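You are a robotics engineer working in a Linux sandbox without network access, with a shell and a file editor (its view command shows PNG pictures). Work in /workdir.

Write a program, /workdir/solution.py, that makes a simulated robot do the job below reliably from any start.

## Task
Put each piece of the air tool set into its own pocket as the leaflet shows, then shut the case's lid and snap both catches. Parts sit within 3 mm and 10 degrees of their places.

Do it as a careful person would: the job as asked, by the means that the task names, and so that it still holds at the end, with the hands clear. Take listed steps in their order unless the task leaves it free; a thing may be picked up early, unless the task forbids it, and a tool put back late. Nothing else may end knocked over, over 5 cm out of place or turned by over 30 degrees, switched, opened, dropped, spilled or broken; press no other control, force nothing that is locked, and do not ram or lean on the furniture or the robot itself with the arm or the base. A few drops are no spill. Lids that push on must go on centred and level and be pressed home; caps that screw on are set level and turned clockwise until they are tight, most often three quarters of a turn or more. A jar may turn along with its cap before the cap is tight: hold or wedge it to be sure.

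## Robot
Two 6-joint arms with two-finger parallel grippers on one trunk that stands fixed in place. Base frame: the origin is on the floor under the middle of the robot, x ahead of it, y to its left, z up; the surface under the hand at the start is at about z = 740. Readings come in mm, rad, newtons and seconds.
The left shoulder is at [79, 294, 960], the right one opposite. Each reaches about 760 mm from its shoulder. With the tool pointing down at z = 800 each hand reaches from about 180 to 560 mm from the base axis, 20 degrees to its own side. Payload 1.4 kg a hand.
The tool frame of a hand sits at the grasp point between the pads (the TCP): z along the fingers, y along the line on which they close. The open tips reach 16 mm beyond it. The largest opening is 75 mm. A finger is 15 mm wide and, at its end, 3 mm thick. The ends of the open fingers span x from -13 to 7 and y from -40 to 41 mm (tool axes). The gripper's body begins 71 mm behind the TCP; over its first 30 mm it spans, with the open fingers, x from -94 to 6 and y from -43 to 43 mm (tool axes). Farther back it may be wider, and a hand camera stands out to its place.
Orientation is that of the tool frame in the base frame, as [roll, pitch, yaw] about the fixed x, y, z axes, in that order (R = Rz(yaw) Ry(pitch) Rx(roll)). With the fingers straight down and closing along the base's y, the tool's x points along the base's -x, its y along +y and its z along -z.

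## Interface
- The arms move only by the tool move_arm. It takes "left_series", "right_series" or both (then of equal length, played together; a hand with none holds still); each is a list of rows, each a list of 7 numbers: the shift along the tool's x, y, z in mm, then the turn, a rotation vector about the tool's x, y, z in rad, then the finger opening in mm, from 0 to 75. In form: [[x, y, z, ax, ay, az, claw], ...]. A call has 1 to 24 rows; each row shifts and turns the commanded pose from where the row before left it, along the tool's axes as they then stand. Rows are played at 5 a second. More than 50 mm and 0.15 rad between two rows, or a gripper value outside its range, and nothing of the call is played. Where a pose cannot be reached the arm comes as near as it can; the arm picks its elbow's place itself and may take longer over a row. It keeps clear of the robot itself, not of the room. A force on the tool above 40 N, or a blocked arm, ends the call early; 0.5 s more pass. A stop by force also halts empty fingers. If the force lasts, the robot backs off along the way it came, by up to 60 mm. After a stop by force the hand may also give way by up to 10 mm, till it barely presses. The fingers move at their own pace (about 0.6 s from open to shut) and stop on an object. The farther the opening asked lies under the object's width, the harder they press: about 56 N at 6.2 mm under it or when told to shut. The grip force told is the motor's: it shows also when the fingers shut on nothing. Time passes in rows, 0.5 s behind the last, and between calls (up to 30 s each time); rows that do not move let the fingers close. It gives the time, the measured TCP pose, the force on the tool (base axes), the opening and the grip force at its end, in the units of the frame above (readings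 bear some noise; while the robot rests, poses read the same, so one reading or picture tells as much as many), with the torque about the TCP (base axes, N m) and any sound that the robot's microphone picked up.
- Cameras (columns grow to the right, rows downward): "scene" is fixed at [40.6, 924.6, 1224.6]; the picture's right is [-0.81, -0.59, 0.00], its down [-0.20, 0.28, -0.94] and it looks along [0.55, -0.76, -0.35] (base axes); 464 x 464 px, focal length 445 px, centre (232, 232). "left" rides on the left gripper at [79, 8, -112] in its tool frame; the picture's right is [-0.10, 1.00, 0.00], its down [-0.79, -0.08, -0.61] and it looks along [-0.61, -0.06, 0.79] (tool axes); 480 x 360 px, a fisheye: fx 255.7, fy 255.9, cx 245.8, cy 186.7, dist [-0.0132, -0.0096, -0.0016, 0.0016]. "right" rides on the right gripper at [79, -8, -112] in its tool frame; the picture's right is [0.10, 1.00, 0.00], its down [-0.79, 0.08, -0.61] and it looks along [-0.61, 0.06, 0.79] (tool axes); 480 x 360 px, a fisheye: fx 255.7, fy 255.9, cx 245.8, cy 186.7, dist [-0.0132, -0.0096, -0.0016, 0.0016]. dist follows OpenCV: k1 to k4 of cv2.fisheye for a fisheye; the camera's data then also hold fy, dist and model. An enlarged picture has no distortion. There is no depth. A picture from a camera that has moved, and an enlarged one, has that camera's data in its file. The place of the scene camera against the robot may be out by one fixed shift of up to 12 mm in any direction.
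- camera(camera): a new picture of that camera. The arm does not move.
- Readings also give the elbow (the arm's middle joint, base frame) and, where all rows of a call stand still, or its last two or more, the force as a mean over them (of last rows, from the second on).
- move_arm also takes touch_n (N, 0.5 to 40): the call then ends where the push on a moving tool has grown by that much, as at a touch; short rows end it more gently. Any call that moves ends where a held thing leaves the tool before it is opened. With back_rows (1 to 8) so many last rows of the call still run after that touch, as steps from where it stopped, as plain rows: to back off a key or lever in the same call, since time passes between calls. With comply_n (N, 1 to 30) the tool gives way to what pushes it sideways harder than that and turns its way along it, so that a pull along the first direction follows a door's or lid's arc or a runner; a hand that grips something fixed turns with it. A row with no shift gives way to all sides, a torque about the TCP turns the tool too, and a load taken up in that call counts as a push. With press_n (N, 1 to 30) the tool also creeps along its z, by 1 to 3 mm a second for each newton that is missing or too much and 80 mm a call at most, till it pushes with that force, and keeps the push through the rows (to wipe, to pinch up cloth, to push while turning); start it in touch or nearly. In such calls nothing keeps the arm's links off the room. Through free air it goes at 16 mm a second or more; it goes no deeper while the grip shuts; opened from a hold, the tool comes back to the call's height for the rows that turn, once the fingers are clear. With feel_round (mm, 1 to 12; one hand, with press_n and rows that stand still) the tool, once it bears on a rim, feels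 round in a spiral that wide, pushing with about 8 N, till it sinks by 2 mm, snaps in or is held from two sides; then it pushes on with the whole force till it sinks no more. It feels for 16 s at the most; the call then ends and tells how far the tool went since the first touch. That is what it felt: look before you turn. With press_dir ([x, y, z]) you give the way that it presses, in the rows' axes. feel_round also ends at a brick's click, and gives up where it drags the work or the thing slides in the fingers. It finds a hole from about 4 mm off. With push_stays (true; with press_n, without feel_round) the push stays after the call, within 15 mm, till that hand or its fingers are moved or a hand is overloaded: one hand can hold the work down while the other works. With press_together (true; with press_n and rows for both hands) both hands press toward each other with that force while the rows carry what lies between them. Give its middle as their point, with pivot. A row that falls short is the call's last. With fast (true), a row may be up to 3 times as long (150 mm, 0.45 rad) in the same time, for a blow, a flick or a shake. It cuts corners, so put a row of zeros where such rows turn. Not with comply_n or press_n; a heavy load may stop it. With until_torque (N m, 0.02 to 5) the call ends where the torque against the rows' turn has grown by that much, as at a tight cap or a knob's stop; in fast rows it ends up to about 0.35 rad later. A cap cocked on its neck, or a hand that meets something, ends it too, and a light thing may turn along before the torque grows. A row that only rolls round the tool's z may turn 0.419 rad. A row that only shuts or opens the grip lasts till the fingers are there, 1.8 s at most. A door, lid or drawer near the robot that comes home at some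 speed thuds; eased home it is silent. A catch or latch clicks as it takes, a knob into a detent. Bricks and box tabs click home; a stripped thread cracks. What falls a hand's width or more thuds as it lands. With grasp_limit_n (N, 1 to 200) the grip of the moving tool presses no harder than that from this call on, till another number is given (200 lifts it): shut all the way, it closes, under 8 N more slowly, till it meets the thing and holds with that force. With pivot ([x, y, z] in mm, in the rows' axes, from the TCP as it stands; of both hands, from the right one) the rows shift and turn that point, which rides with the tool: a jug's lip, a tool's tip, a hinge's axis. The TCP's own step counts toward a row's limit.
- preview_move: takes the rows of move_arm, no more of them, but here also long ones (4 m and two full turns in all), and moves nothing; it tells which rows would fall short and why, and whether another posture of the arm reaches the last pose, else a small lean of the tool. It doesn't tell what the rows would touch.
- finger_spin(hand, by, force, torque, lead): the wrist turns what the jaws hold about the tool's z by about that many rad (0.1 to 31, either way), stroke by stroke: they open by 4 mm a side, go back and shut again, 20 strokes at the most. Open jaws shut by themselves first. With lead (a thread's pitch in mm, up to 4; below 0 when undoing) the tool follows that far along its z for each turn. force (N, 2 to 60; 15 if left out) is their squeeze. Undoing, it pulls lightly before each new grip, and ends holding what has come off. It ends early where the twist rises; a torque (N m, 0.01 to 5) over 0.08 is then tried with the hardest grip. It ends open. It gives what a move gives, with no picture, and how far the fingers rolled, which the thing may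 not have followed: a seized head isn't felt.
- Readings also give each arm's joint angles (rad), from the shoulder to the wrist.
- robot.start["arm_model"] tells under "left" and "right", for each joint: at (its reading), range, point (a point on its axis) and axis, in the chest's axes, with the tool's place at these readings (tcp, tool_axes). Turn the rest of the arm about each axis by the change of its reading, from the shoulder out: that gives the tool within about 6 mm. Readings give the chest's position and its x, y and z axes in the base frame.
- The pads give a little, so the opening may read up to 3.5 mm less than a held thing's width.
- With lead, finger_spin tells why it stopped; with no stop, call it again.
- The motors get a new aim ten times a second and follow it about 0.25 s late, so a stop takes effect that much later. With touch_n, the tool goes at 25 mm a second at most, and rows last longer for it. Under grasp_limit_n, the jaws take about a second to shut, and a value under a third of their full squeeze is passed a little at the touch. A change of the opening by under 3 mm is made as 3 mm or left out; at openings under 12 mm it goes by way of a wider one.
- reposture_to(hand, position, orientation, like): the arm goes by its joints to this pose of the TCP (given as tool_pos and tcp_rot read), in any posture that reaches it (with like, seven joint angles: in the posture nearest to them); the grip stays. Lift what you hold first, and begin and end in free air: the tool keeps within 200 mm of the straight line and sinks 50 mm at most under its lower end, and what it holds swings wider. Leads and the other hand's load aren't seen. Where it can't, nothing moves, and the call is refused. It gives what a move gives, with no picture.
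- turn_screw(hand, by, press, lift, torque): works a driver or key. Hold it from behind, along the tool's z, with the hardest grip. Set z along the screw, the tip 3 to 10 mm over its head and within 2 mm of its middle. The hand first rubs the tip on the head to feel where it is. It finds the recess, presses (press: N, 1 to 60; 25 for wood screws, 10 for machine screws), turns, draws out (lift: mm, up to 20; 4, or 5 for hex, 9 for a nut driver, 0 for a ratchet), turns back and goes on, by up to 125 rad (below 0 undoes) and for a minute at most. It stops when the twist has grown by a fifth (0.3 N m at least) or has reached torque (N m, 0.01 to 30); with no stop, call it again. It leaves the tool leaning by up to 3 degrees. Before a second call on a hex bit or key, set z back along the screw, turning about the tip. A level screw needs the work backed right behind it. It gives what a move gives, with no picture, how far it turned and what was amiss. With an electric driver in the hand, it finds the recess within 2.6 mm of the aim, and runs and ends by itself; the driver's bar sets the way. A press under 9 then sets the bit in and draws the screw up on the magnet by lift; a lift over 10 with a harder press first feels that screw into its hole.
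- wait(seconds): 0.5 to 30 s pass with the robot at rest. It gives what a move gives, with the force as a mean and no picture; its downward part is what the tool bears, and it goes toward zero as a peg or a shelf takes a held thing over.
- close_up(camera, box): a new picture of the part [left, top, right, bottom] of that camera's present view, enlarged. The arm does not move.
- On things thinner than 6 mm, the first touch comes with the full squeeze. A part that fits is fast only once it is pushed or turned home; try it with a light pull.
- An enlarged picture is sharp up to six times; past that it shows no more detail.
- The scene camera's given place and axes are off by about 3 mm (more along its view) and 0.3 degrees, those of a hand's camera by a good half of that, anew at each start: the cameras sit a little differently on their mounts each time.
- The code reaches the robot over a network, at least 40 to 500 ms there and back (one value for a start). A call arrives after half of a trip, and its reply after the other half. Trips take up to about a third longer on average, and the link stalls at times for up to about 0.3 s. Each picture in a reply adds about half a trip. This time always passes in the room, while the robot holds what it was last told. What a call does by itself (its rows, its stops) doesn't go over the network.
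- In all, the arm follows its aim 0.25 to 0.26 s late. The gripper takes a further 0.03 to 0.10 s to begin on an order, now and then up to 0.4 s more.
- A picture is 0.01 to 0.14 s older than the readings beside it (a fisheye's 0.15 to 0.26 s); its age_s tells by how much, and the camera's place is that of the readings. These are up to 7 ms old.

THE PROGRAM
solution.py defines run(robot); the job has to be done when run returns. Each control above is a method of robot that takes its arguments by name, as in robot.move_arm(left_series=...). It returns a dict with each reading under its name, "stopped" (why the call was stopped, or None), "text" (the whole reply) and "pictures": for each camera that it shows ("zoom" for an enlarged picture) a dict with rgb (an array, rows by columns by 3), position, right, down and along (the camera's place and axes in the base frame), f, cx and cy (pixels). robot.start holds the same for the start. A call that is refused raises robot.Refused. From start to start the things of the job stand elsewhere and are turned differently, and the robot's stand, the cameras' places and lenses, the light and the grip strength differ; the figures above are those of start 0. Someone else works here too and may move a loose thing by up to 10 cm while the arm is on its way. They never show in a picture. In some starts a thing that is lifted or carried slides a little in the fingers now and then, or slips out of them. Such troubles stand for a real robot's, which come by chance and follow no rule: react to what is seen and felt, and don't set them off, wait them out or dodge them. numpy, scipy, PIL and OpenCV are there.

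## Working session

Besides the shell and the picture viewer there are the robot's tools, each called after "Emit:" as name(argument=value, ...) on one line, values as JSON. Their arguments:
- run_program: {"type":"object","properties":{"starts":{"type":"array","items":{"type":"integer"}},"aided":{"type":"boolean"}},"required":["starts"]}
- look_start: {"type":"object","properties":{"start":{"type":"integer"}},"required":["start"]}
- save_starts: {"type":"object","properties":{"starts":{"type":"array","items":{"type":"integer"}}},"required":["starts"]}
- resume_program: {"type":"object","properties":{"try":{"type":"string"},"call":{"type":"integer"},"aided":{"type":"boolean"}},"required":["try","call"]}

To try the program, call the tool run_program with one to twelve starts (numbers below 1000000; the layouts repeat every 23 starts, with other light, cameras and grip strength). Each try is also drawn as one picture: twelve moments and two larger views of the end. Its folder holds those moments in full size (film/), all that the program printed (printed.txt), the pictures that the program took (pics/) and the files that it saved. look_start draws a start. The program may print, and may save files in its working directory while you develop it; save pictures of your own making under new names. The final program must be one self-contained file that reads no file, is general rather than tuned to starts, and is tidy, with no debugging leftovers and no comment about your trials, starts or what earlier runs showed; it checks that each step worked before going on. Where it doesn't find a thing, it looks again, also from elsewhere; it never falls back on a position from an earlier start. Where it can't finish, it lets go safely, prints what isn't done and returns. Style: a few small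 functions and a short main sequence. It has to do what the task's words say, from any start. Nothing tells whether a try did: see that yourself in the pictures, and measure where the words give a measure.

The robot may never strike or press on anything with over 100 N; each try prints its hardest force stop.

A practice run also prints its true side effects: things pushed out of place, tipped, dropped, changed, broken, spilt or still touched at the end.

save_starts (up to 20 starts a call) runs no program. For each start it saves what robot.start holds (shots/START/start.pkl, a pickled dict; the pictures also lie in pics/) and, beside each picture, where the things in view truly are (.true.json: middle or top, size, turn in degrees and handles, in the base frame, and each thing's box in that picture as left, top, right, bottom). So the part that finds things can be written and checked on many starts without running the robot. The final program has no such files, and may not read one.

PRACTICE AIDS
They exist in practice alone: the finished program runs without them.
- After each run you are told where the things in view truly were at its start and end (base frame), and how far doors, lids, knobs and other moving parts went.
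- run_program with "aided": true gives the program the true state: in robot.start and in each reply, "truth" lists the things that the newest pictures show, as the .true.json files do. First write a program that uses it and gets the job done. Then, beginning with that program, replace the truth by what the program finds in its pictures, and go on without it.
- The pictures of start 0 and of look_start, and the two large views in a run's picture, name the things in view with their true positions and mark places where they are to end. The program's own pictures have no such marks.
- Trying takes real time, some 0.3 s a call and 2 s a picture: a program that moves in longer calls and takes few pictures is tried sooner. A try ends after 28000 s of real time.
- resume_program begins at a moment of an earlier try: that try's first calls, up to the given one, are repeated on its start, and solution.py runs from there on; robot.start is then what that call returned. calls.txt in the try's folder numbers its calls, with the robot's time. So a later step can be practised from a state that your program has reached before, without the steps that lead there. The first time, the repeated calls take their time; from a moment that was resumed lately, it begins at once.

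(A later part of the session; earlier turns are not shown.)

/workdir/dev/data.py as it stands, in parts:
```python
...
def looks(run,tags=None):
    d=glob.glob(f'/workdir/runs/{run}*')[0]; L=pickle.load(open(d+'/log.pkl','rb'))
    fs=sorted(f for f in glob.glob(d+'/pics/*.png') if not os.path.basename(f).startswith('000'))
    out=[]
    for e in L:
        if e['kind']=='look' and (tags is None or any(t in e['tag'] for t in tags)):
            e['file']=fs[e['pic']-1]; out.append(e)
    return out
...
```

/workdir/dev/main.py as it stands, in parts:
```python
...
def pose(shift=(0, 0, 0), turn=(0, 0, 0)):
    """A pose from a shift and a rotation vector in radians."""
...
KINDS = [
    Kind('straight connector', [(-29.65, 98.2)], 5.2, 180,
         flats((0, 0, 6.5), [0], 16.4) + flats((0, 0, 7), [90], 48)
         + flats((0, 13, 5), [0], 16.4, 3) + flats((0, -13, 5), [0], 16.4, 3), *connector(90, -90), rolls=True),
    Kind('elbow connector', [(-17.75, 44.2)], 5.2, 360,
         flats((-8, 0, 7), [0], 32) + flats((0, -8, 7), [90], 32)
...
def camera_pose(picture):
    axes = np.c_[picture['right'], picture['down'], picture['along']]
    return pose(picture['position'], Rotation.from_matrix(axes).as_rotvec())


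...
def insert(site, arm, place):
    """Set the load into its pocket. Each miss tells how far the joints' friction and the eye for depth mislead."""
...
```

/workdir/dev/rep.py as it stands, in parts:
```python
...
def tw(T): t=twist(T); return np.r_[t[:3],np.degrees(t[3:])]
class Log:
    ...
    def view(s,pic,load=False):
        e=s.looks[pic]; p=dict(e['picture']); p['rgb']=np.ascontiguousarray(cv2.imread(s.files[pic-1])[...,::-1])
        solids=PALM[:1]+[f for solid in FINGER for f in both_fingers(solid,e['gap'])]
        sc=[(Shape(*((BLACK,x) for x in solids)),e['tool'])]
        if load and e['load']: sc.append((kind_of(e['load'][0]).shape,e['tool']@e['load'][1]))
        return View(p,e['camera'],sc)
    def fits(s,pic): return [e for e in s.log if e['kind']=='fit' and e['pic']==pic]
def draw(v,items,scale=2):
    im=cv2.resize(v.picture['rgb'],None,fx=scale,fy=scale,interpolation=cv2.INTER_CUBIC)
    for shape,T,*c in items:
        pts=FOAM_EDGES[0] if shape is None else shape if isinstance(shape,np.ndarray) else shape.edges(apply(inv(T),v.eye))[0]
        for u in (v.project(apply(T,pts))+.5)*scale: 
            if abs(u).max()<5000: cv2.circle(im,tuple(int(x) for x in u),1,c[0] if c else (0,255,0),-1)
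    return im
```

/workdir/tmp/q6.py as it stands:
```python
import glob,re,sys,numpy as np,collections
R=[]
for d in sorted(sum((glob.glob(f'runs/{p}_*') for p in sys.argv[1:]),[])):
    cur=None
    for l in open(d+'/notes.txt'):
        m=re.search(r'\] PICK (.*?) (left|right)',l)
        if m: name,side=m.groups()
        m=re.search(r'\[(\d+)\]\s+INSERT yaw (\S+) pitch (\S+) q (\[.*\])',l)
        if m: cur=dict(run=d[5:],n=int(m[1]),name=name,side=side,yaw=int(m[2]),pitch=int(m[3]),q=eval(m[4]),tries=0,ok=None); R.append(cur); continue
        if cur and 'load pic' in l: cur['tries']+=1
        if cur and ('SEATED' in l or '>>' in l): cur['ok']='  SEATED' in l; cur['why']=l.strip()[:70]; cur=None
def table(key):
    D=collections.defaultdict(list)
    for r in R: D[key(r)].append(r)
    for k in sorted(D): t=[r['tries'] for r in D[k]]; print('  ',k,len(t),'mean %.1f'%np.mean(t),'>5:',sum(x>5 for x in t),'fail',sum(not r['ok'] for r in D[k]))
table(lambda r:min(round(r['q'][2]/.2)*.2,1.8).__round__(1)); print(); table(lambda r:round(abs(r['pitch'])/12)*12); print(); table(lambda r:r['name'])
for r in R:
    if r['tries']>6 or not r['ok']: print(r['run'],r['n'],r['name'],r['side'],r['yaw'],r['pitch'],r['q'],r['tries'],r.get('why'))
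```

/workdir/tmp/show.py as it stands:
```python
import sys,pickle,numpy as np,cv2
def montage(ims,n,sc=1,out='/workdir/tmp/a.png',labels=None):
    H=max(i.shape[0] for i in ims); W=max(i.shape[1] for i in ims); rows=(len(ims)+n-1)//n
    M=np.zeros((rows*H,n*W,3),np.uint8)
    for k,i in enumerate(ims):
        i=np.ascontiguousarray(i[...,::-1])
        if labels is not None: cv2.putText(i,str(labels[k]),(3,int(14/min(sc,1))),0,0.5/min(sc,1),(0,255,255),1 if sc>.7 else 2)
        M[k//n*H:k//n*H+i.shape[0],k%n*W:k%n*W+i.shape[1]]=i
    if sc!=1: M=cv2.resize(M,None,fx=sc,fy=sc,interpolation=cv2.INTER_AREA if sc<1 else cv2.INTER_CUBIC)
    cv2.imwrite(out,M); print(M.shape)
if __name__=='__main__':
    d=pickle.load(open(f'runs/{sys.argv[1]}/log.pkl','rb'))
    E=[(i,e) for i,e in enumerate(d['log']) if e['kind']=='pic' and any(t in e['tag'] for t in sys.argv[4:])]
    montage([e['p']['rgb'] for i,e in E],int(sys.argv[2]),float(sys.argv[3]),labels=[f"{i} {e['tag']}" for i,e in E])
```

```bash
cd /workdir; export OMP_NUM_THREADS=1 OPENBLAS_NUM_THREADS=1; ./py tmp/q6.py 053; ./py tmp/q6.py 055; X="reply: None" W=190 ./n 055_start87 150 330
```

```text
   0.8 5 mean 2.2 >5: 0 fail 0
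   1.0 24 mean 1.8 >5: 1 fail 3
   1.2 47 mean 1.4 >5: 1 fail 7
   1.4 33 mean 1.5 >5: 1 fail 6
   1.6 36 mean 1.4 >5: 0 fail 3
   1.8 37 mean 1.5 >5: 1 fail 1

   0 63 mean 1.4 >5: 0 fail 6
   12 79 mean 1.4 >5: 1 fail 12
   24 25 mean 1.7 >5: 2 fail 1
   36 9 mean 2.7 >5: 1 fail 1
   48 6 mean 1.3 >5: 0 fail 0

   blow gun 12 mean 1.5 >5: 0 fail 0
   dial gauge 14 mean 3.4 >5: 3 fail 2
   elbow connector 12 mean 1.2 >5: 0 fail 0
   hex reducer 27 mean 1.2 >5: 0 fail 3
   quick coupler 26 mean 1.4 >5: 1 fail 3
   steel nipple 37 mean 1.6 >5: 0 fail 5
   straight connector 14 mean 1.1 >5: 0 fail 1
   tape roll 16 mean 1.4 >5: 0 fail 5
   tee connector 12 mean 1.2 >5: 0 fail 0
   tire chuck 12 mean 1.2 >5: 0 fail 1
053_start70 268 tape roll right 33 -29 [0.5, 1.05, 1.06, 0.53, 1.53, -0.07] 1 [276]   NOT SEATED pic 111 tape roll met 0.28 [-1.  -0.3  0. ] mid [  
053_start70 740 dial gauge left 31 -38 [0.6, 1.11, 0.98, 0.74, 2.16, 1.05] 14 [809] >> Setback: the dial gauge does not go into its pocket.
053_start74 317 dial gauge right -21 -28 [0.59, 0.92, 1.3, 0.62, 1.97, 0.89] 7 [353]   SEATED pic 139 dial gauge met 0.87 [-1.3 -0.7 -0.3] mid [ 35.3
053_start75 205 steel nipple left 2 0 [0.71, 0.76, 1.59, 0.8, 1.57, 0.75] 2 [219]   NOT SEATED pic 97 steel nipple met 0.58 [ 0.8 -0.1  0.2] mid [
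053_start76 263 dial gauge right 111 -16 [0.66, 1.04, 1.02, 1.0, 1.31, -1.27] 0 [264] >> Setback: the dial gauge slipped out of the jaws.
053_start84 134 tire chuck left -89 0 [0.55, 0.71, 1.69, 0.75, 1.57, -1.0] 2 [150]   NOT SEATED pic 70 tire chuck met 0.59 [-0.1  1.2 -1.2] mid [-6
053_start84 187 steel nipple right 61 -16 [0.7, 0.95, 1.21, 0.72, 1.47, -0.36] 1 [190] >> Setback: the steel nipple slipped out of the jaws.
053_start84 210 steel nipple right 59 -17 [0.7, 0.96, 1.19, 0.72, 1.46, -0.33] 1 [222]   NOT SEATED pic 97 steel nipple met 0.60 [ 0.1  0.5 -0.6] mid [
053_start84 339 hex reducer right 60 -15 [0.62, 0.91, 1.29, 0.71, 1.46, -0.42] 0 [340] >> Setback: the hex reducer slipped out of the jaws.
053_start86 230 steel nipple right 122 -1 [0.9, 0.85, 1.42, 0.88, 1.58, -1.24] 1 [240]   NOT SEATED pic 103 steel nipple met 0.60 [-0.7 -0.2 -0. ] mid 
053_start87 508 quick coupler right -1 0 [0.3, 0.79, 1.52, 0.84, 1.57, 0.32] 1 [518]   NOT SEATED pic 207 quick coupler met 0.37 [0.2 1.3 0. ] mid [ 
053_start87 558 tape roll right -1 -14 [0.29, 0.95, 1.22, 0.73, 1.65, 0.29] 1 [560] >> Setback: the case is not where it was.
053_start87 589 tape roll right -1 -15 [0.29, 0.93, 1.25, 0.72, 1.65, 0.3] 1 [591] >> Setback: the case is not where it was.
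053_start87 621 tape roll right -1 -15 [0.29, 0.93, 1.24, 0.71, 1.65, 0.29] 1 [623] >> Setback: the case is not where it was.
053_start87 652 tape roll right -1 -15 [0.29, 0.93, 1.24, 0.72, 1.65, 0.29] 1 [654] >> Setback: the case is not where it was.
053_start87 717 straight connector left -90 -14 [0.62, 0.86, 1.38, 0.76, 1.37, -0.94] 1 [719] >> Setback: the case is not where it was.
053_start88 398 quick coupler right 20 -15 [0.41, 0.85, 1.38, 0.65, 1.58, 0.06] 0 [399] >> Setback: the quick coupler slipped out of the jaws.
053_start88 438 quick coupler right 31 -15 [0.41, 0.85, 1.39, 0.64, 1.54, -0.12] 9 [477] >> Setback: the case is not where it was.
053_start90 372 steel nipple right 0 0 [0.36, 0.86, 1.39, 0.89, 1.57, 0.37] 1 [382]   NOT SEATED pic 162 steel nipple met 0.53 [0.3 0.5 0.1] mid [-6
053_start90 515 hex reducer right -3 -15 [0.32, 0.63, 1.8, 0.47, 1.66, 0.36] 1 [517] >> Setback: the case is not where it was.
053_start90 536 hex reducer right -10 0 [0.5, 0.91, 1.31, 0.92, 1.57, 0.68] 1 [538] >> Setback: the case is not where it was.
   0.8 5 mean 3.0 >5: 1 fail 0
   1.0 27 mean 2.1 >5: 1 fail 2
   1.2 46 mean 1.4 >5: 0 fail 2
   1.4 26 mean 1.6 >5: 1 fail 6
   1.6 25 mean 1.2 >5: 0 fail 1
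   1.8 33 mean 2.2 >5: 2 fail 5

   0 46 mean 1.2 >5: 0 fail 1
   12 67 mean 1.8 >5: 1 fail 8
   24 31 mean 1.9 >5: 2 fail 3
   36 6 mean 1.5 >5: 0 fail 1
   48 11 mean 3.6 >5: 2 fail 3
   60 1 mean 1.0 >5: 0 fail 0

   blow gun 16 mean 2.9 >5: 2 fail 5
   dial gauge 10 mean 2.2 >5: 1 fail 0
   elbow connector 12 mean 1.3 >5: 0 fail 1
   hex reducer 21 mean 1.7 >5: 1 fail 1
   quick coupler 22 mean 1.2 >5: 0 fail 3
   steel nipple 33 mean 1.7 >5: 0 fail 1
   straight connector 12 mean 1.2 >5: 0 fail 1
   tape roll 10 mean 1.9 >5: 0 fail 0
   tee connector 12 mean 1.2 >5: 0 fail 0
   tire chuck 14 mean 2.3 >5: 1 fail 4
055_start27 136 tire chuck left -90 -15 [0.6, 0.91, 1.28, 0.8, 1.35, -0.95] 2 [150]   NOT SEATED pic 70 tire chuck met 0.58 [-0.4  1.6 -1.5] mid [-6
055_start27 382 quick coupler right 0 -15 [0.3, 0.81, 1.47, 0.62, 1.65, 0.29] 0 [383] >> Setback: the quick coupler slipped out of the jaws.
055_start27 454 quick coupler right 0 -15 [0.34, 0.65, 1.74, 0.51, 1.66, 0.32] 0 [455] >> Setback: the quick coupler slipped out of the jaws.
055_start29 134 tire chuck left 90 -16 [0.32, 0.39, 2.33, 0.33, 1.31, 1.91] 1 [142]   NOT SEATED pic 67 tire chuck met 0.52 [ 0.8 -0.5  0. ] mid [-6
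055_start29 240 steel nipple right -63 -18 [0.65, 0.86, 1.49, 0.73, 1.26, 1.75] 1 [252]   NOT SEATED pic 108 steel nipple met 0.35 [-0.5 -1.1 -0. ] mid 
055_start31 153 blow gun left -15 -30 [0.34, 0.59, 1.95, 0.09, 1.61, 0.07] 14 [210] >> Setback: the blow gun does not go into its pocket.
055_start36 144 tire chuck right 90 -51 [0.54, 0.99, 1.34, 0.24, 0.84, -0.81] 14 [207] >> Setback: the tire chuck does not go into its pocket.
055_start36 239 tire chuck right 90 -38 [0.6, 1.07, 1.07, 0.6, 1.04, -0.86] 4 [271]   NOT SEATED pic 119 tire chuck met 0.56 [-0.   0.6 -0.4] mid [-
055_start36 532 quick coupler right 30 -15 [0.4, 0.83, 1.4, 0.64, 1.54, -0.12] 1 [542]   NOT SEATED pic 215 quick coupler met 0.58 [-1.4  0.2  0. ] mid
055_start43 100 elbow connector left 0 -44 [0.83, 0.69, 1.85, 0.01, 2.11, 0.66] 1 [109]   NOT SEATED pic 55 elbow connector met 0.90 [ 2.8 -1.2 -0.7] mi
055_start44 385 hex reducer right -1 -46 [0.41, 0.45, 2.43, -0.5, 1.87, 0.3] 14 [456] >> Setback: the hex reducer does not go into its pocket.
055_start62 80 straight connector left -89 0 [0.72, 0.82, 1.48, 0.85, 1.57, -0.83] 1 [88]   NOT SEATED pic 47 straight connector met 0.56 [0.4 0.3 3.5] mid
055_start62 343 blow gun left -14 -14 [0.57, 0.78, 1.52, 0.61, 1.65, 0.31] 0 [344] >> Setback: the blow gun slipped out of the jaws.
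055_start87 178 blow gun left -13 -17 [0.49, 1.02, 1.07, 0.76, 1.64, 0.25] 14 [245] >> Setback: the blow gun does not go into its pocket.
055_start87 263 blow gun left -14 -15 [0.49, 0.97, 1.15, 0.76, 1.63, 0.23] 1 [265] >> Setback: the case is not where it was.
055_start87 282 blow gun left -15 -28 [0.51, 0.85, 1.44, 0.37, 1.68, 0.21] 0 [283] >> Setback: the blow gun slipped out of the jaws.
[151] case met 0.94 miss [-0.4 0.9 -0.4 0. 0. 0.1] z -5.89 znom -4.73 mid [-61.9 73.6 3.1] TRUE [-58. 74. 4.] yaw 0 tilt 9 case [501.0, 
[155] SEATED pic 73 tire chuck met 0.87 [-0.3 1.3 -0.3] mid [-61.5 72.7 3. ] TRUE [-58. 74. 4.] yaw 0 tilt 9 case [501.0, 
[157] again pic 74 blow gun (array([-0.1, -2.2, 0. ]), -1)
[157] PICK blow gun left [630.1 199.2 751. ] z0 -0.11 yaw -20 pitch -28 tilt 0 w 7.80 t 327.40
[164] load pic 76 met 0.72 n 36 gap 6.90 grip [-4. 0.2 2.1 -0.3 0.5 -0.9]
[164] SET DOWN [513.8 278.8] -90.00 tilt 0
[166] load pic 77 met 0.77 n 2 gap 6.90 grip [-4. 0.2 2.1 -0.3 0.5 -0.9]
[171] again pic 78 blow gun (array([-0.1, 3.7, 0. ]), 0)
[171] PICK blow gun left [512.7 308.7 751. ] z0 0.04 yaw -104 pitch -15 tilt 0 w 21.70 t 360.10
[178] load pic 80 met 0.62 n 36 gap 22.10 grip [-0.9 0.6 1.3 0.1 2.2 1.4]
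[178] INSERT yaw -13 pitch -17 q [0.49, 1.02, 1.07, 0.76, 1.64, 0.25] z -9.00
[180] load pic 81 met 0.71 n 2 gap 22.10 grip [ 0.1 0.7 1.5 0.4 -1.1 1.2]
[180] case met 0.93 miss [-2.8 -0.4 18.8 -0.9 -2.5 0. ] z 9.79 znom 11.27 mid [27.3 62.9 19.7] TRUE [34. 61. 18.] yaw -1 tilt 2 case [501.0, -5
[182] case met 0.92 miss [ 4.2 0.9 12.5 -0.2 -0.9 0.2] z 3.50 znom 4.99 mid [34.6 64.1 14.1] TRUE [40. 62. 12.] yaw 0 tilt 1 case [502.0, -50
[184] load pic 83 met 0.73 n 2 gap 22.10 grip [-0.6 0.5 2.3 0.4 -1.1 1.2]
[184] case met 0.93 miss [ 3.6 1.4 23.2 0. -0.3 0.2] z 14.20 znom 16.33 mid [34.2 64.6 25.1] TRUE [39. 63. 24.] yaw 0 tilt 1 case [502.0, -50
[186] case met 0.93 miss [ 2.9 -0.7 10.8 -0.1 -0.9 -0.2] z 1.77 znom 3.88 mid [33.3 62.6 12.3] TRUE [38. 61. 11.] yaw 0 tilt 2 case [502.0, -50
[188] load pic 85 met 0.73 n 38 gap 22.10 grip [ 0.5 0.8 -0.4 0.7 -0. 0. ]
[188] case met 0.93 miss [ 2.4 -0. 29.5 -0.3 0.4 0.9] z 20.47 znom 20.76 mid [33.1 62.9 31.7] TRUE [39. 61. 28.] yaw 0 tilt 2 case [502.0, -50
[190] case met 0.93 miss [ 1.7 0. 11.9 0.2 -0.7 -0.3] z 2.88 znom 3.16 mid [32.2 63.3 13.5] TRUE [38. 61. 10.] yaw -1 tilt 3 case [502.0, -5
[192] load pic 87 met 0.78 n 2 gap 22.10 grip [-0.1 0.6 0.4 0.7 -0. 0. ]
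[192] case met 0.94 miss [ 2.8 -0.5 22.4 0.4 -0.4 -0.3] z 13.40 znom 14.30 mid [33.3 62.8 24.2] TRUE [39. 61. 21.] yaw -2 tilt 2 case [502.0, -5
[194] case met 0.93 miss [ 1.3 -0.2 9.8 0.1 -0.9 0.1] z 0.77 znom 1.67 mid [31.8 63. 11.4] TRUE [38. 61. 9.] yaw -1 tilt 5 case [502.0, -5
[196] load pic 89 met 0.77 n 2 gap 22.10 grip [ 0.4 0.5 1. 0.7 -2.8 -0.1]
[196] case met 0.94 miss [ 2.1 -0.5 23.1 -0.6 -3.2 0.2] z 14.15 znom 13.47 mid [32.1 62.8 23.7] TRUE [38. 61. 21.] yaw -1 tilt 5 case [502.0, -5
[198] case met 0.92 miss [ 1.2 0.9 9.7 -0.2 -0.8 0.4] z 0.66 znom 0.05 mid [31.7 64. 11.3] TRUE [38. 62. 9.] yaw -1 tilt 6 case [502.0, -5
[200] load pic 91 met 0.70 n 2 gap 22.10 grip [ 0.7 0.4 0.8 0.6 -5.3 -0.2]
[200] case met 0.94 miss [ 2.4 1. 23.7 -0.6 -2.9 0.5] z 14.65 znom 12.14 mid [32.5 64.1 24.3] TRUE [38. 62. 21.] yaw -1 tilt 5 case [502.0, -5
[203] case met 0.93 miss [-4.4 1.7 7.7 0.1 0.1 -0. ] z -1.34 znom -3.73 mid [26.2 64.9 9.7] TRUE [33. 63. 8.] yaw -1 tilt 6 case [502.0, -5
[205] case met 0.93 miss [-4.4 1.6 7.7 0. 0.1 -0. ] z -1.31 znom -3.69 mid [26.2 64.9 9.7] TRUE [33. 63. 8.] yaw -1 tilt 6 case [502.0, -5
[207] load pic 94 met 0.72 n 2 gap 22.10 grip [ 1.7 0.7 -1. 1. -7.7 -0.4]
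[207] case met 0.95 miss [-3. 1.6 28. -1. -2.2 0.1] z 18.98 znom 12.88 mid [27.2 65. 29. ] TRUE [34. 63. 25.] yaw -1 tilt 6 case [502.0, -5
[211] case met 0.91 miss [11.6 -5.2 15.7 -2. -4.8 0.1] z 6.72 znom 0.52 mid [41.4 58.3 15.5] TRUE [50. 56. 11.] yaw -1 tilt 9 case [501.0, -5
[213] load pic 97 met 0.76 n 2 gap 22.10 grip [ 1. 0.5 -0.2 1. -7.7 -0.4]
[213] case met 0.89 miss [ 7.3 -4.3 20.5 -1.7 -4. -0. ] z 11.51 znom 5.98 mid [37.2 59.2 20.7] TRUE [45. 57. 17.] yaw -1 tilt 8 case [501.0, -5
[216] case met 0.86 miss [-5.5 1.7 9.5 -0.2 -1.1 -0.1] z 0.50 znom -4.86 mid [24.9 65. 11. ] TRUE [32. 63. 8.] yaw -1 tilt 5 case [501.0, -5
[218] load pic 99 met 0.69 n 2 gap 22.10 grip [ 0.8 0.4 0.1 1. -7.7 -0.4]
[218] case met 0.89 miss [-3. 0.6 40.2 -1.1 -2.7 0. ] z 31.19 znom 25.96 mid [27.1 64.1 40.9] TRUE [34. 62. 38.] yaw -1 tilt 7 case [501.0, -5
[221] case met 0.90 miss [-2.4 1.1 6.2 -0.5 -1.5 -0.2] z -2.76 znom -7.93 mid [27.9 64.5 7.6] TRUE [33. 63. 3.] yaw -1 tilt 1 case [502.0, -5
[223] case met 0.90 miss [-2.5 1.1 6.2 -0.4 -1.5 -0.4] z -2.82 znom -7.98 mid [27.9 64.6 7.5] TRUE [33. 63. 3.] yaw -1 tilt 1 case [502.0, -5
[225] load pic 102 met 0.71 n 2 gap 22.10 grip [ 0.8 0.4 0.1 1. -7.7 -0.4]
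[225] case met 0.86 miss [-5.9 2.8 18.1 -0.3 -1.1 -0.4] z 9.08 znom 3.94 mid [24.5 66.3 19.6] TRUE [30. 65. 15.] yaw -1 tilt 1 case [502.0, -5
[227] case met 0.86 miss [-7.8 3.8 14.6 -0.5 -1.2 0.4] z 5.56 znom 0.41 mid [22.6 67. 16. ] TRUE [28. 65. 11.] yaw 0 tilt 1 case [502.0, -50
[229] load pic 104 met 0.82 n 2 gap 22.10 grip [-0.2 0.2 2.9 0.9 -5.5 -0.3]
[229] case met 0.87 miss [-5.6 2.5 31.7 -0.4 0.1 0.4] z 22.70 znom 21.88 mid [25.1 65.6 33.8] TRUE [30. 64. 33.] yaw 0 tilt 1 case [502.0, -50
[231] case met 0.88 miss [-0.2 -1.8 8.2 -0.2 -0.2 -0.2] z -0.78 znom -1.62 mid [30.3 61.6 10.1] TRUE [36. 60. 10.] yaw -1 tilt 5 case [502.0, -5
[233] load pic 106 met 0.81 n 2 gap 22.10 grip [ 0.6 0.5 1.4 1. -8.1 -0.3]
[233] case met 0.90 miss [-1.6 -0.8 31.2 -1. -2.9 -0.4] z 22.22 znom 18.00 mid [28.5 62.9 31.9] TRUE [34. 61. 29.] yaw -1 tilt 5 case [502.0, -5
[236] case met 0.87 miss [-8.4 3.6 13.2 -0.6 -0.6 -0.1] z 4.23 znom 0.18 mid [22.1 67. 15. ] TRUE [27. 66. 11.] yaw -1 tilt 1 case [502.0, -5
[238] load pic 108 met 0.84 n 2 gap 22.10 grip [-0.1 0.4 3.9 1.3 -7.3 -0.3]
[238] case met 0.88 miss [-7.8 4.3 26.9 -0.9 -0.1 -0. ] z 17.90 znom 16.57 mid [22.8 67.7 28.9] TRUE [27. 67. 28.] yaw -1 tilt 1 case [502.0, -5
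[240] case met 0.56 miss [-7. 2.6 8.2 -0.1 0.5 -1.2] z -0.83 znom -2.11 mid [23.6 66.4 10.4] TRUE [24. 67. 11.] yaw -1 tilt 0 case [502.0, -5
[242] load pic 110 met 0.83 n 2 gap 22.10 grip [ 0.3 0.5 3.4 1.3 -7.3 -0.3]
[242] case met 0.91 miss [-9.9 4.1 21.3 0.1 -0.2 0. ] z 12.32 znom 10.61 mid [20.7 67.3 23.2] TRUE [21. 68. 16.] yaw -1 tilt 1 case [502.0, -5
[244] case met 0.62 miss [-12. 5.1 9. 0.2 0.8 -0.4] z -0.02 znom -1.66 mid [18.8 68.5 11.4] TRUE [21. 68. 11.] yaw 0 tilt 0 case [502.0, -50
[245] >> Setback: the blow gun does not go into its pocket.
[249] RELOCATE pic 113 left met 0.99 [485.1 -39. ] -0.32
[249] SET DOWN [490.1 318.9] 30.00 tilt 0
[251] load pic 114 met 0.85 n 2 gap 22.10 grip [-0.5 0.7 3.2 1.4 -5.5 0.1]
[256] again pic 115 blow gun (array([2.5, 0.1, 0. ]), 1)
[256] PICK blow gun left [470.4 305.1 751. ] z0 -0.14 yaw 16 pitch -15 tilt 1 w 21.70 t 535.10
[263] load pic 117 met 0.87 n 1 gap 22.30 grip [-2.3 0.5 0.6 0.1 0.2 0.6]
[263] INSERT yaw -14 pitch -15 q [0.49, 0.97, 1.15, 0.76, 1.63, 0.23] z -8.22
[265] load pic 118 met 0.83 n 2 gap 22.30 grip [-2.3 0.5 0.6 0.1 0.2 0.6]
[265] >> Setback: the case is not where it was.
[268] RELOCATE pic 119 left met 0.98 [498.6 -50.5] -0.36
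[268] SET DOWN [494.1 251. ] 0.00 tilt 0
[270] load pic 120 met 0.88 n 2 gap 22.10 grip [-3.1 0.4 0.7 0.1 3.8 0.3]
[275] again pic 121 blow gun (array([ 1.2, -4. , 0. ]), -1)
[275] PICK blow gun left [469. 246. 751.] z0 -0.14 yaw -15 pitch -28 tilt 0 w 21.70 t 573.40
[282] load pic 123 met 0.87 n 1 gap 22.10 grip [ 0.8 -0.1 0.6 -0.4 0.5 -0.6]
[282] INSERT yaw -15 pitch -28 q [0.51, 0.85, 1.44, 0.37, 1.68, 0.21] z -9.00
[283] reply: stopped in row 12 (left hand): the held thing left the tool; the commanded pose is now the measured one ['stopped in row 12 (left hand): the held thing left the tool; the comman
[283] >> Setback: the blow gun slipped out of the jaws.
[286] RELOCATE pic 124 left met 0.99 [498.2 -50.1] -0.32
[292] JUDGE pic 127 blow gun [532.2 20.9 772. ] False [(0.39, 164), (0.03, 55), (0.01, 56)] loose [] TRUE [510.0, 123.0, 793.0] 90
[294] SUSPECTS pic 128 blow gun [532.2 20.9 772. ] [(0.78, 82), (0.67, 80), (0.58, 107)] []
[297] SUSPECTS pic 129 blow gun [480. 0. 750.] [(0.61, 83), (0.33, 150), (0.3, 172)] [array([521. , 147.4, 739.8]), array([519.8, 101. , 754.4])]
[304] JUDGE pic 132 blow gun [521. 147.4 739.8] False [(0.73, 12), (0.67, 11), (0.63, 154)] loose [] TRUE [510.0, 123.0, 793.0] 90
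[310] JUDGE pic 135 blow gun [519.8 101. 754.4] False [(0.69, 83), (0.67, 12), (0.64, 169)] loose [] TRUE [510.0, 123.0, 793.0] 90
[313] SUSPECTS pic 136 blow gun [660. 0. 750.] [(0.64, 178), (0.61, 12), (0.6, 63)] []
[316] SUSPECTS pic 137 blow gun [480. 180. 750.] [(0.66, 129), (0.65, 152), (0.65, 158)] []
[318] SUSPECTS pic 138 blow gun [660. 180. 750.] [(0.46, 87)] []
[324] JUDGE pic 141 blow gun [553.8 54.6 772. ] False [(0.59, 95), (0.54, 18), (0.53, 169)] loose [] TRUE [510.0, 123.0, 793.0] 90
```

```bash
cd /workdir && export OMP_NUM_THREADS=1 OPENBLAS_NUM_THREADS=1; cat tmp/mv2.py; cat > tmp/s3.py <<'E'
import sys; sys.path.insert(0,'/workdir/dev')
from rep import *
np.set_printoptions(precision=1,suppress=True,linewidth=220)
L=Log(sys.argv[1]); a,b=int(sys.argv[2]),int(sys.argv[3]); lk=None
for e in L.log:
    if not a<=e.get('n',-1)<=b: continue
    if e['kind']=='look': lk=e
    if e['kind']=='move':
        s='left' if 'left_series' in e['kw'] else 'right'; r=e['r']
        print(e['n'],'move',len(e['kw'][s+'_series']),np.array(r[s+'_tool_pos']),np.degrees(r[s+'_tcp_rot']),np.array(r[s+'_force']),np.degrees(r[s+'_joint angles']),r['stopped'])
    if e['kind']=='fit' and e['name']=='case':
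        print(e['n'],'    pic',e['pic'],e['caller'],round(e['met'],2),e['T'][:3,3],tw(e['T'])[3:],'cmd-mot',np.degrees(lk['command']-lk['motors']))
E
./py tmp/s3.py 055_start87 176 270
```

```text
from rep import *
L=Log(sys.argv[1]); a,b=map(int,sys.argv[2:4])
for e in L.log:
    if e['kind']=='move' and a<=e['n']<=b:
        side='left' if 'left_series' in e['kw'] else 'right'; S=np.array(e['kw'][side+'_series']); r=e['r']
        T={t['name']:t for t in r.get('truth') or []}; c=T.get('air tool case',{}).get('centre'); l=T.get('clear case lid',{}).get('centre'); g=T.get(sys.argv[4],{}).get('centre') if len(sys.argv)>4 else ''
        print(e['n'],side[0],len(S),'d',S[:,:3].sum(0).round(),'pos',np.round(r[side+'_tool_pos']),'F',np.round(r[side+'_force']),'gap',r[side+'_finger_gap'],round(r[side+'_grip_force']),c,g,(r['stopped'] or '')[:20])
    if e['kind']=='look' and a<=e['n']<=b: print(e['n'],'look',e['pic'],e['tag'])
176 move 3 [563.3 315.2 772.6] [176.7  13.9  76.8] [0.5 0.1 0.4] [  -1.7   61.1    0.    58.5   60.7   75.7 -104.6] None
177 move 7 [564.7 316.2 788. ] [176.9  13.9  76.7] [-0.7 -0.6 -3. ] [  -1.8   60.7    0.    55.7   64.3   75.7 -104.8] None
179 move 20 [522.5  46.8 805.8] [-179.    19.7  168.2] [ 7.1 -4.2 -0.3] [28.8 57.3  0.  59.2 44.3 94.7 16. ] None
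180     pic 81 sight_case 0.93 [498.2 -49.2 763. ] [ 0.2 -0.  -0.3] cmd-mot [ 0.  -1.   0.1 -0.   0.  -0.4]
181 move 19 [531.1  49.3 798.5] [-179.3   17.8  168.4] [ 1.7 -0.8  3. ] [28.1 62.2  0.  51.2 49.3 94.3 15.7] None
182     pic 82 sight_case 0.92 [498.1 -50.2 761.6] [ 0.2  0.1 -0.3] cmd-mot [-0.   1.1  1.2 -0.8 -0.4 -0.2]
183 move 6 [530.2  50.5 812.4] [-179.4   17.4  168.4] [-1.9  0.6 -2.3] [28.  61.8  0.  48.8 52.6 94.3 15.7] None
184     pic 83 sight_case 0.93 [498.1 -49.7 762.8] [ 0.2 -0.1 -0.3] cmd-mot [ 0.  -0.9 -0.4  0.1 -0.2 -0.2]
185 move 15 [527.6  45.8 797.9] [-179.4   17.9  167.7] [ 0.7 -1.3  2.4] [28.6 61.8  0.  52.1 48.7 94.3 15.6] None
186     pic 84 sight_case 0.93 [497.6 -50.4 762.4] [ 0.1  0.1 -0.3] cmd-mot [ 0.1  1.1  1.1 -0.7 -0.5  0.2]
187 move 6 [529.3  45.6 816.5] [-179.4   17.8  167.7] [-2.   0.6 -2.4] [28.5 61.4  0.  48.6 52.7 94.3 15.5] None
188     pic 85 sight_case 0.93 [497.9 -50.3 762.8] [ 0.1  0.  -0.4] cmd-mot [ 0.2 -1.2  1.2 -0.8 -0.3  0.3]
189 move 18 [528.4  46.4 796.8] [179.8  18.6 166.4] [-1.9  1.6  3.3] [28.8 61.2  0.  53.6 47.3 95.  14.5] None
190     pic 86 sight_case 0.93 [497.7 -49.5 761.2] [ 0.1  0.2 -0.2] cmd-mot [ 0.2  1.   1.6 -1.4 -0.1  0.1]
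191 move 6 [529.6  46.4 810.4] [179.6  18.5 166.3] [ 6.6 -3.6 -1.6] [28.8 61.1  0.  50.7 50.5 95.1 14.4] None
192     pic 87 sight_case 0.94 [498.4 -49.5 763. ] [ 0.1 -0.  -0.3] cmd-mot [ 0.2 -1.3  0.4  0.1 -0.2  0.2]
193 move 15 [527.2  46.7 795.6] [-180.    18.8  166.9] [ 2.7 -1.3  3.8] [28.8 60.7  0.  55.  46.2 95.  14.9] None
194     pic 88 sight_case 0.93 [498.  -49.1 761.6] [ 0.1  0.2 -0.2] cmd-mot [ 0.2  0.8  1.4 -0.8 -0.5  0.4]
195 move 6 [527.6  46.7 809.5] [179.8  18.6 166.8] [ 6.3 -3.7 -2.3] [28.8 60.3  0.  52.5 49.4 95.1 14.8] None
196     pic 89 sight_case 0.94 [498.5 -49.2 763.1] [ 0.1 -0.  -0.3] cmd-mot [ 0.1 -1.1  0.1  0.1 -0.4  0.3]
197 move 21 [528.5  48.9 795.1] [-179.9   16.   167.1] [ 5.3 -2.4  2.9] [28.2 64.6  0.  47.1 52.8 94.1 14.8] None
198     pic 90 sight_case 0.92 [498.1 -50.6 762. ] [ 0.1  0.1 -0.4] cmd-mot [-0.1  0.6  1.7 -0.8 -0.3  0. ]
199 move 6 [529.5  49.3 809.3] [-180.    15.8  167.2] [ 0.5 -1.1 -2. ] [28.2 64.5  0.  44.  56.2 94.1 14.8] None
200     pic 91 sight_case 0.94 [498.6 -50.3 763.3] [ 0.1 -0.  -0.3] cmd-mot [-0.  -1.3  0.5 -0.1 -0.2  0. ]
201 move 24 [525.1  49.2 793.7] [179.9  12.6 166.4] [ 5.2 -3.   2.8] [28.2 69.6  0.  37.4 60.9 93.2 14.3] None
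202 move 1 [525.1  49.2 793.7] [179.9  12.6 166.4] [ 5.7 -2.9  4.6] [28.2 69.6  0.  37.4 60.9 93.2 14.3] None
203     pic 92 sight_case 0.93 [499.2 -51.2 762.3] [ 0.2 -0.  -0.5] cmd-mot [-0.   0.6  1.4 -1.5 -0.2 -0.1]
204 move 13 [525.2  49.4 793.2] [180.   12.6 166.5] [ 3.6 -2.5  4.5] [28.1 69.5  0.  37.8 60.6 93.2 14.3] None
205     pic 93 sight_case 0.93 [499.1 -50.9 761.7] [ 0.1  0.1 -0.5] cmd-mot [ 0.   1.   1.7 -2.  -0.1 -0.2]
206 move 11 [527.   48.7 811.2] [180.   12.7 166.5] [-3.9  1.5 -0.6] [28.1 70.2  0.  32.1 65.3 93.2 14.2] None
207     pic 94 sight_case 0.95 [499.5 -51.6 763.4] [ 0.1  0.  -0.5] cmd-mot [ 0.  -1.1  1.6 -0.6 -0.1 -0.1]
208 move 23 [539.4  39.5 791. ] [-179.9   14.   166.3] [-0.1  1.   1.1] [28.4 82.5  0.  11.9 72.  93.4 14.3] None
211     pic 96 sight_case 0.91 [502.8 -53.5 762.2] [ 0.2  0.5 -0.6] cmd-mot [ 0.2  3.  -3.1  5.  -0.6  0. ]
212 move 11 [540.   39.1 805.2] [-179.6   14.6  166.3] [ 0.  -0.4 -2. ] [28.4 80.1  0.  13.8 71.9 93.3 14.3] None
213     pic 97 sight_case 0.89 [504.7 -53.3 764.2] [ 0.2  0.1 -0.4] cmd-mot [ 0.2 -0.3 -2.6  1.7 -0.2  0.1]
214 move 24 [528.4  44.3 794.5] [179.6  11.3 166.1] [-0.9  0.6  1.8] [28.5 81.8  0.  12.6 74.8 93.2 14.3] None
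215 move 4 [528.4  44.3 794.5] [179.6  11.3 166.1] [-1.   1.6  2.4] [28.5 81.8  0.  12.7 74.8 93.2 14.3] None
216     pic 98 sight_case 0.86 [505.1 -53.7 763.6] [ 0.1  0.2 -0.5] cmd-mot [ 0.2  1.4 -0.6  0.1 -0.4  0.1]
217 move 11 [530.3  43.5 824.9] [180.   13.1 166.3] [-2.4  1.9  0.6] [28.5 76.4  0.  16.7 74.3 93.3 14.4] None
218     pic 99 sight_case 0.89 [504.9 -53.8 763.6] [ 0.2  0.3 -0.4] cmd-mot [ 0.2  2.8 -4.1  2.4 -0.3  0. ]
219 move 24 [517.7  53.2 772.5] [178.7   7.5 165.9] [-0.6 -0.2 -3.6] [28.2 84.2  0.  12.8 76.  93.1 14. ] None
220 move 4 [531.6  45.7 791.2] [179.7  11.7 166.1] [-1.6  0.2  1.2] [28.2 82.3  0.  12.4 74.1 93.1 14. ] None
221     pic 100 sight_case 0.9 [503.9 -54.3 763.6] [ 0.1  0.3 -0.5] cmd-mot [ 0.   2.  -2.3  1.8 -0.4 -0.1]
222 move 13 [532.   46.  791.3] [179.6  11.8 165.9] [0.3 0.4 0.6] [28.2 81.6  0.  13.7 73.4 93.2 13.8] None
223     pic 101 sight_case 0.9 [503.9 -54.3 763. ] [ 0.1  0.2 -0.5] cmd-mot [ 0.  -1.9  5.  -3.4 -0.3  0.1]
224 move 12 [528.8  47.9 804.9] [179.6  11.4 166. ] [ 0.6  0.  -3.8] [28.1 80.2  0.  13.4 75.4 93.1 13.8] None
225     pic 102 sight_case 0.86 [504.2 -54.  764.2] [ 0.2  0.1 -0.5] cmd-mot [ 0.1 -0.2 -2.3  1.4 -0.2  0.1]
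226 move 20 [527.8  44.8 799.6] [179.8  11.4 166.5] [-4.4  3.3  4.4] [28.4 77.5  0.  20.2 71.3 93.1 14.6] None
227     pic 103 sight_case 0.86 [506.7 -55.3 762.7] [ 0.2  0.3 -0.6] cmd-mot [ 0.3  4.5 -5.6  2.2 -0.3  0.2]
228 move 11 [528.4  44.8 821.9] [-180.    12.4  166.6] [-0.9  2.  -0.9] [28.4 76.6  0.  16.9 74.5 93.1 14.7] None
229     pic 104 sight_case 0.87 [505.7 -54.7 764. ] [ 0.2  0.3 -0.5] cmd-mot [ 0.2  1.3 -2.8  1.8 -0.2  0.1]
230 move 24 [533.3  41.7 797.1] [179.8  12.7 166. ] [-1.3  0.9  1.5] [28.5 81.3  0.  13.1 73.4 93.4 14.2] None
231     pic 105 sight_case 0.88 [505.4 -53.6 763.7] [ 0.1  0.3 -0.4] cmd-mot [ 0.2  1.3 -0.6 -0.5  0.4 -0.2]
232 move 11 [531.2  43.4 817.6] [179.7  12.9 165.9] [-0.7  0.6 -1.5] [28.5 78.7  0.  13.5 75.3 93.4 14. ] None
233     pic 106 sight_case 0.9 [504.6 -52.7 763.5] [ 0.3  0.2 -0.4] cmd-mot [ 0.2 -0.1 -0.6  0.2  0.1 -0.1]
234 move 24 [526.6  49.4 799.6] [179.9  10.5 166.5] [-0.8 -0.1  4.4] [27.9 80.6  0.  13.9 75.4 92.7 14.2] None
235 move 1 [526.6  49.4 799.6] [179.9  10.5 166.5] [-0.9  0.3  3.1] [27.9 80.6  0.  13.9 75.4 92.7 14.2] None
236     pic 107 sight_case 0.87 [504.8 -53.2 762.5] [ 0.3  0.2 -0.5] cmd-mot [-0.1  3.9 -4.7  1.5  0.1  0.5]
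237 move 11 [525.9  50.4 817.1] [180.   11.  166.6] [-0.9  1.2 -1. ] [27.9 77.8  0.  15.6 76.  92.8 14.2] None
238     pic 108 sight_case 0.88 [504.4 -53.5 763.8] [ 0.2  0.2 -0.5] cmd-mot [-0.1  1.2 -3.6  2.2 -0.   0.2]
239 move 22 [524.1  46.1 799.6] [178.9  10.6 166.3] [-2.5  2.   4.1] [28.6 79.   0.  17.1 73.9 93.7 14.7] None
240     pic 109 sight_case 0.56 [504.9 -54.2 764.4] [ 0.5 -0.3  0.9] cmd-mot [ 0.2  2.9 -3.1  0.   0.1  0.2]
241 move 11 [520.1  48.7 807.3] [178.7   9.8 166.2] [ 0.9  0.8 -4.2] [28.6 79.8  0.  13.7 77.4 93.7 14.6] None
242     pic 110 sight_case 0.91 [501.2 -51.9 759.1] [ 0.7  1.1 -0.4] cmd-mot [ 0.2 -1.1 -1.6  1.1  0.1  0.4]
243 move 19 [522.8  49.7 799.6] [179.   10.  166.8] [ 0.7 -0.9  4.4] [28.3 77.6  0.  19.9 73.  93.5 14.9] None
244     pic 111 sight_case 0.62 [505.8 -54.3 763.2] [ 0.4 -0.1  0.1] cmd-mot [-0.1  5.1 -6.5  1.7 -0.3  0.4]
245 move 11 [523.5  50.  822.6] [179.3  11.1 167. ] [-5.3  1.9 -0.6] [28.2 75.7  0.  18.5 75.3 93.5 15. ] None
246 move 8 [518.7  51.6 880.2] [180.   13.4 167.3] [-0.2  0.1 -1.5] [28.3 69.4  0.  18.  79.7 93.6 15.2] None
247 move 8 [422.9  -4.3 982.7] [-179.9   20.5  142.3] [ 7.7 -5.3  2. ] [40.  38.8  0.  51.9 68.9 90.7  2.2] None
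248     pic 112 fit_case 0.06 [491.1 -35.5 767.7] [ 3.7 -3.5  0.6] cmd-mot [ 0.2 -0.7  0.3 -0.4 -0.4 -0.3]
249     pic 113 fit_case 0.99 [485.1 -39.  749.3] [ 1.6  1.8 -0.3] cmd-mot [ 0.2 -0.7  0.3 -0.4 -0.4 -0.3]
250 move 15 [449.  337.  786.8] [ 179.4   10.4 -163. ] [ 3.2  0.4 -1.2] [-5.6 37.4  0.  99.7 32.8 92.7 11.3] None
252 move 10 [449.4 336.5 773.8] [ 179.8   12.5 -162.5] [3.8 1.  1.6] [ -5.5  37.4   0.  103.2  27.1  92.8  11.7] None
253 move 3 [447.8 336.8 772. ] [ 179.7   12.8 -162.5] [ 2.6  0.9 -1.2] [ -5.5  37.3   0.  104.   26.2  92.9  11.8] None
254 move 9 [451.  336.5 812. ] [ 180.    13.  -162.4] [ 0.3  0.3 -2.1] [ -5.5  32.9   0.  100.8  33.6  92.7  11.8] None
255 move 4 [449.2 338.5 805.7] [-179.    18.2 -162.4] [ 4.2 -0.9 -2.1] [ -5.8  29.3   0.  108.8  23.8  92.7  11.2] None
257 move 4 [452.2 336.2 800.7] [-179.3   17.9 -162.4] [-2.4 -0.1  1.1] [ -5.2  30.7   0.  107.9  23.8  93.2  11.8] None
259 move 16 [450.8 336.3 773.4] [-179.5   17.5 -163. ] [0.2 0.2 2. ] [ -5.3  34.4   0.  109.4  19.   93.   11.2] None
260 move 12 [447.7 338.9 772.4] [-179.6   17.4 -162.6] [-1.5  0.3  1.4] [ -5.7  34.1   0.  110.1  18.6  93.1  11.2] None
261 move 3 [447.3 338.6 771. ] [-179.5   17.3 -162.6] [0.  1.6 2.4] [ -5.7  34.3   0.  110.1  18.5  92.9  11.2] None
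262 move 7 [447.4 336.9 787. ] [-179.7   16.8 -162.6] [-2.4  0.8 -3. ] [ -5.4  32.5   0.  108.5  22.5  93.1  11.5] None
264 move 13 [511.4  58.7 810. ] [-179.2   18.2  167.3] [ 4.  -2.4 -1.6] [28.2 54.3  0.  63.6 44.3 94.  14.7] None
265     pic 118 sight_case 0.3 [484.7 -35.5 774.1] [ 1.7 -0.5  1. ] cmd-mot [ 0.2 -0.8  0.6 -0.4  0.2  0.3]
265     pic 118 sight_case 0.63 [496.5 -48.9 764.8] [ 0.3 -0.2  0.3] cmd-mot [ 0.2 -0.8  0.6 -0.4  0.2  0.3]
265     pic 118 sight_case 0.09 [480.7 -36.7 767.9] [-0.6 -0.2  0.5] cmd-mot [ 0.2 -0.8  0.6 -0.4  0.2  0.3]
265     pic 118 sight_case 0.29 [484.1 -33.3 775. ] [ 1.7 -0.3  0.8] cmd-mot [ 0.2 -0.8  0.6 -0.4  0.2  0.3]
265     pic 118 sight_case 0.29 [487.9 -43.1 769.7] [ 1.3 -1.   2.3] cmd-mot [ 0.2 -0.8  0.6 -0.4  0.2  0.3]
266 move 9 [511.6  57.7 856.4] [-179.3   17.9  167.2] [-0.2  0.8 -3.9] [28.3 52.5  0.  56.3 53.8 94.1 14.7] None
267 move 8 [406.9   4.5 981.4] [-179.9   20.6  142.3] [ 4.4 -3.3  1.1] [40.5 32.9  0.  61.7 64.9 90.9  2.6] None
268     pic 119 fit_case 0.98 [498.6 -50.5 765.1] [-0.2 -0.2 -0.4] cmd-mot [-0.1 -0.3 -0.6  0.8 -0.5 -0.6]
269 move 14 [462.2 291.1 788.4] [179.8  17.9 167.6] [ 4.3 -0.7 -1.8] [  1.1  33.8   0.  106.   22.5  86.8 -10.8] None
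```

```bash
cd /workdir && export OMP_NUM_THREADS=1 OPENBLAS_NUM_THREADS=1; sed -n 244,252p runs/055_start87/calls.txt; cat > tmp/s4.py <<'E'
import sys; sys.path.insert(0,'/workdir/dev')
from rep import *
L=Log('055_start87'); ims=[]
for p in (112,113,119,85,87,89):
    e=L.looks[p]; v=L.view(p); print(p,e['picture']['position'],e['camera'][:3,3],np.degrees(e['motors']),tw(inv(camera_pose(e['picture']))@e['camera']),[ (t['centre'],t['yaw']) for t in e['truth'] if 'air tool' in t['name']])
    f=L.fits(p); items=[(None,pose((498.5,-50.5,764)))] if p>100 else [(KINDS[4].shape,e['tool']@e['load'][1])]
    ims.append(cv2.resize(draw(v,items),(640,640)))
cv2.imwrite('tmp/a.png',np.vstack([np.hstack(ims[:3]),np.hstack(ims[3:])])[...,::-1])
E
./py tmp/s4.py
```

```text
244 512.8 s close_up
245 516.1 s move_arm
246 518.5 s move_arm
247 520.9 s move_arm
248 521.1 s close_up
249 521.7 s close_up
250 526.3 s move_arm
251 526.5 s close_up
252 529.4 s move_arm
112 [ 338.4   71.3 1060.6] [ 338.8   79.8 1058.1] [40.  38.7 52.  68.8 90.7  2.2] [ 6.4 -5.2 -3.3  2.9 -1.1  0.7] [([502.0, -50.0, 752.0], -90.0)]
113 [ 338.8   70.9 1060.3] [ 338.8   79.8 1058.1] [40.  38.7 52.  68.8 90.7  2.2] [ 6.4 -5.2 -3.9  3.  -1.1  0.7] [([502.0, -50.0, 752.0], -90.0)]
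119 [ 322.    80.  1058.9] [ 322.7   88.6 1056.7] [40.5 32.9 61.8 64.8 90.9  2.6] [ 6.7 -4.9 -3.3  2.8 -1.   0.8] [([502.0, -50.0, 752.0], -90.0)]
85 [424.4  77.5 899.1] [423.4  84.9 896.3] [28.6 61.5 48.5 52.7 94.3 15.5] [ 6.7 -4.2 -1.   3.  -0.7  1.3] [([502.0, -50.0, 752.0], -90.0)]
87 [424.3  78.9 892.2] [423.2  86.9 889.1] [28.8 61.  50.8 50.4 95.1 14.4] [ 7.1 -4.8 -1.1  3.  -0.7  1.2] [([502.0, -50.0, 752.0], -90.0)]
89 [421.6  78.8 890.5] [421.   87.  887.9] [28.8 60.2 52.6 49.3 95.1 14.8] [ 7.5 -4.1 -1.1  2.9 -0.7  1.4] [([502.0, -50.0, 752.0], -90.0)]
```

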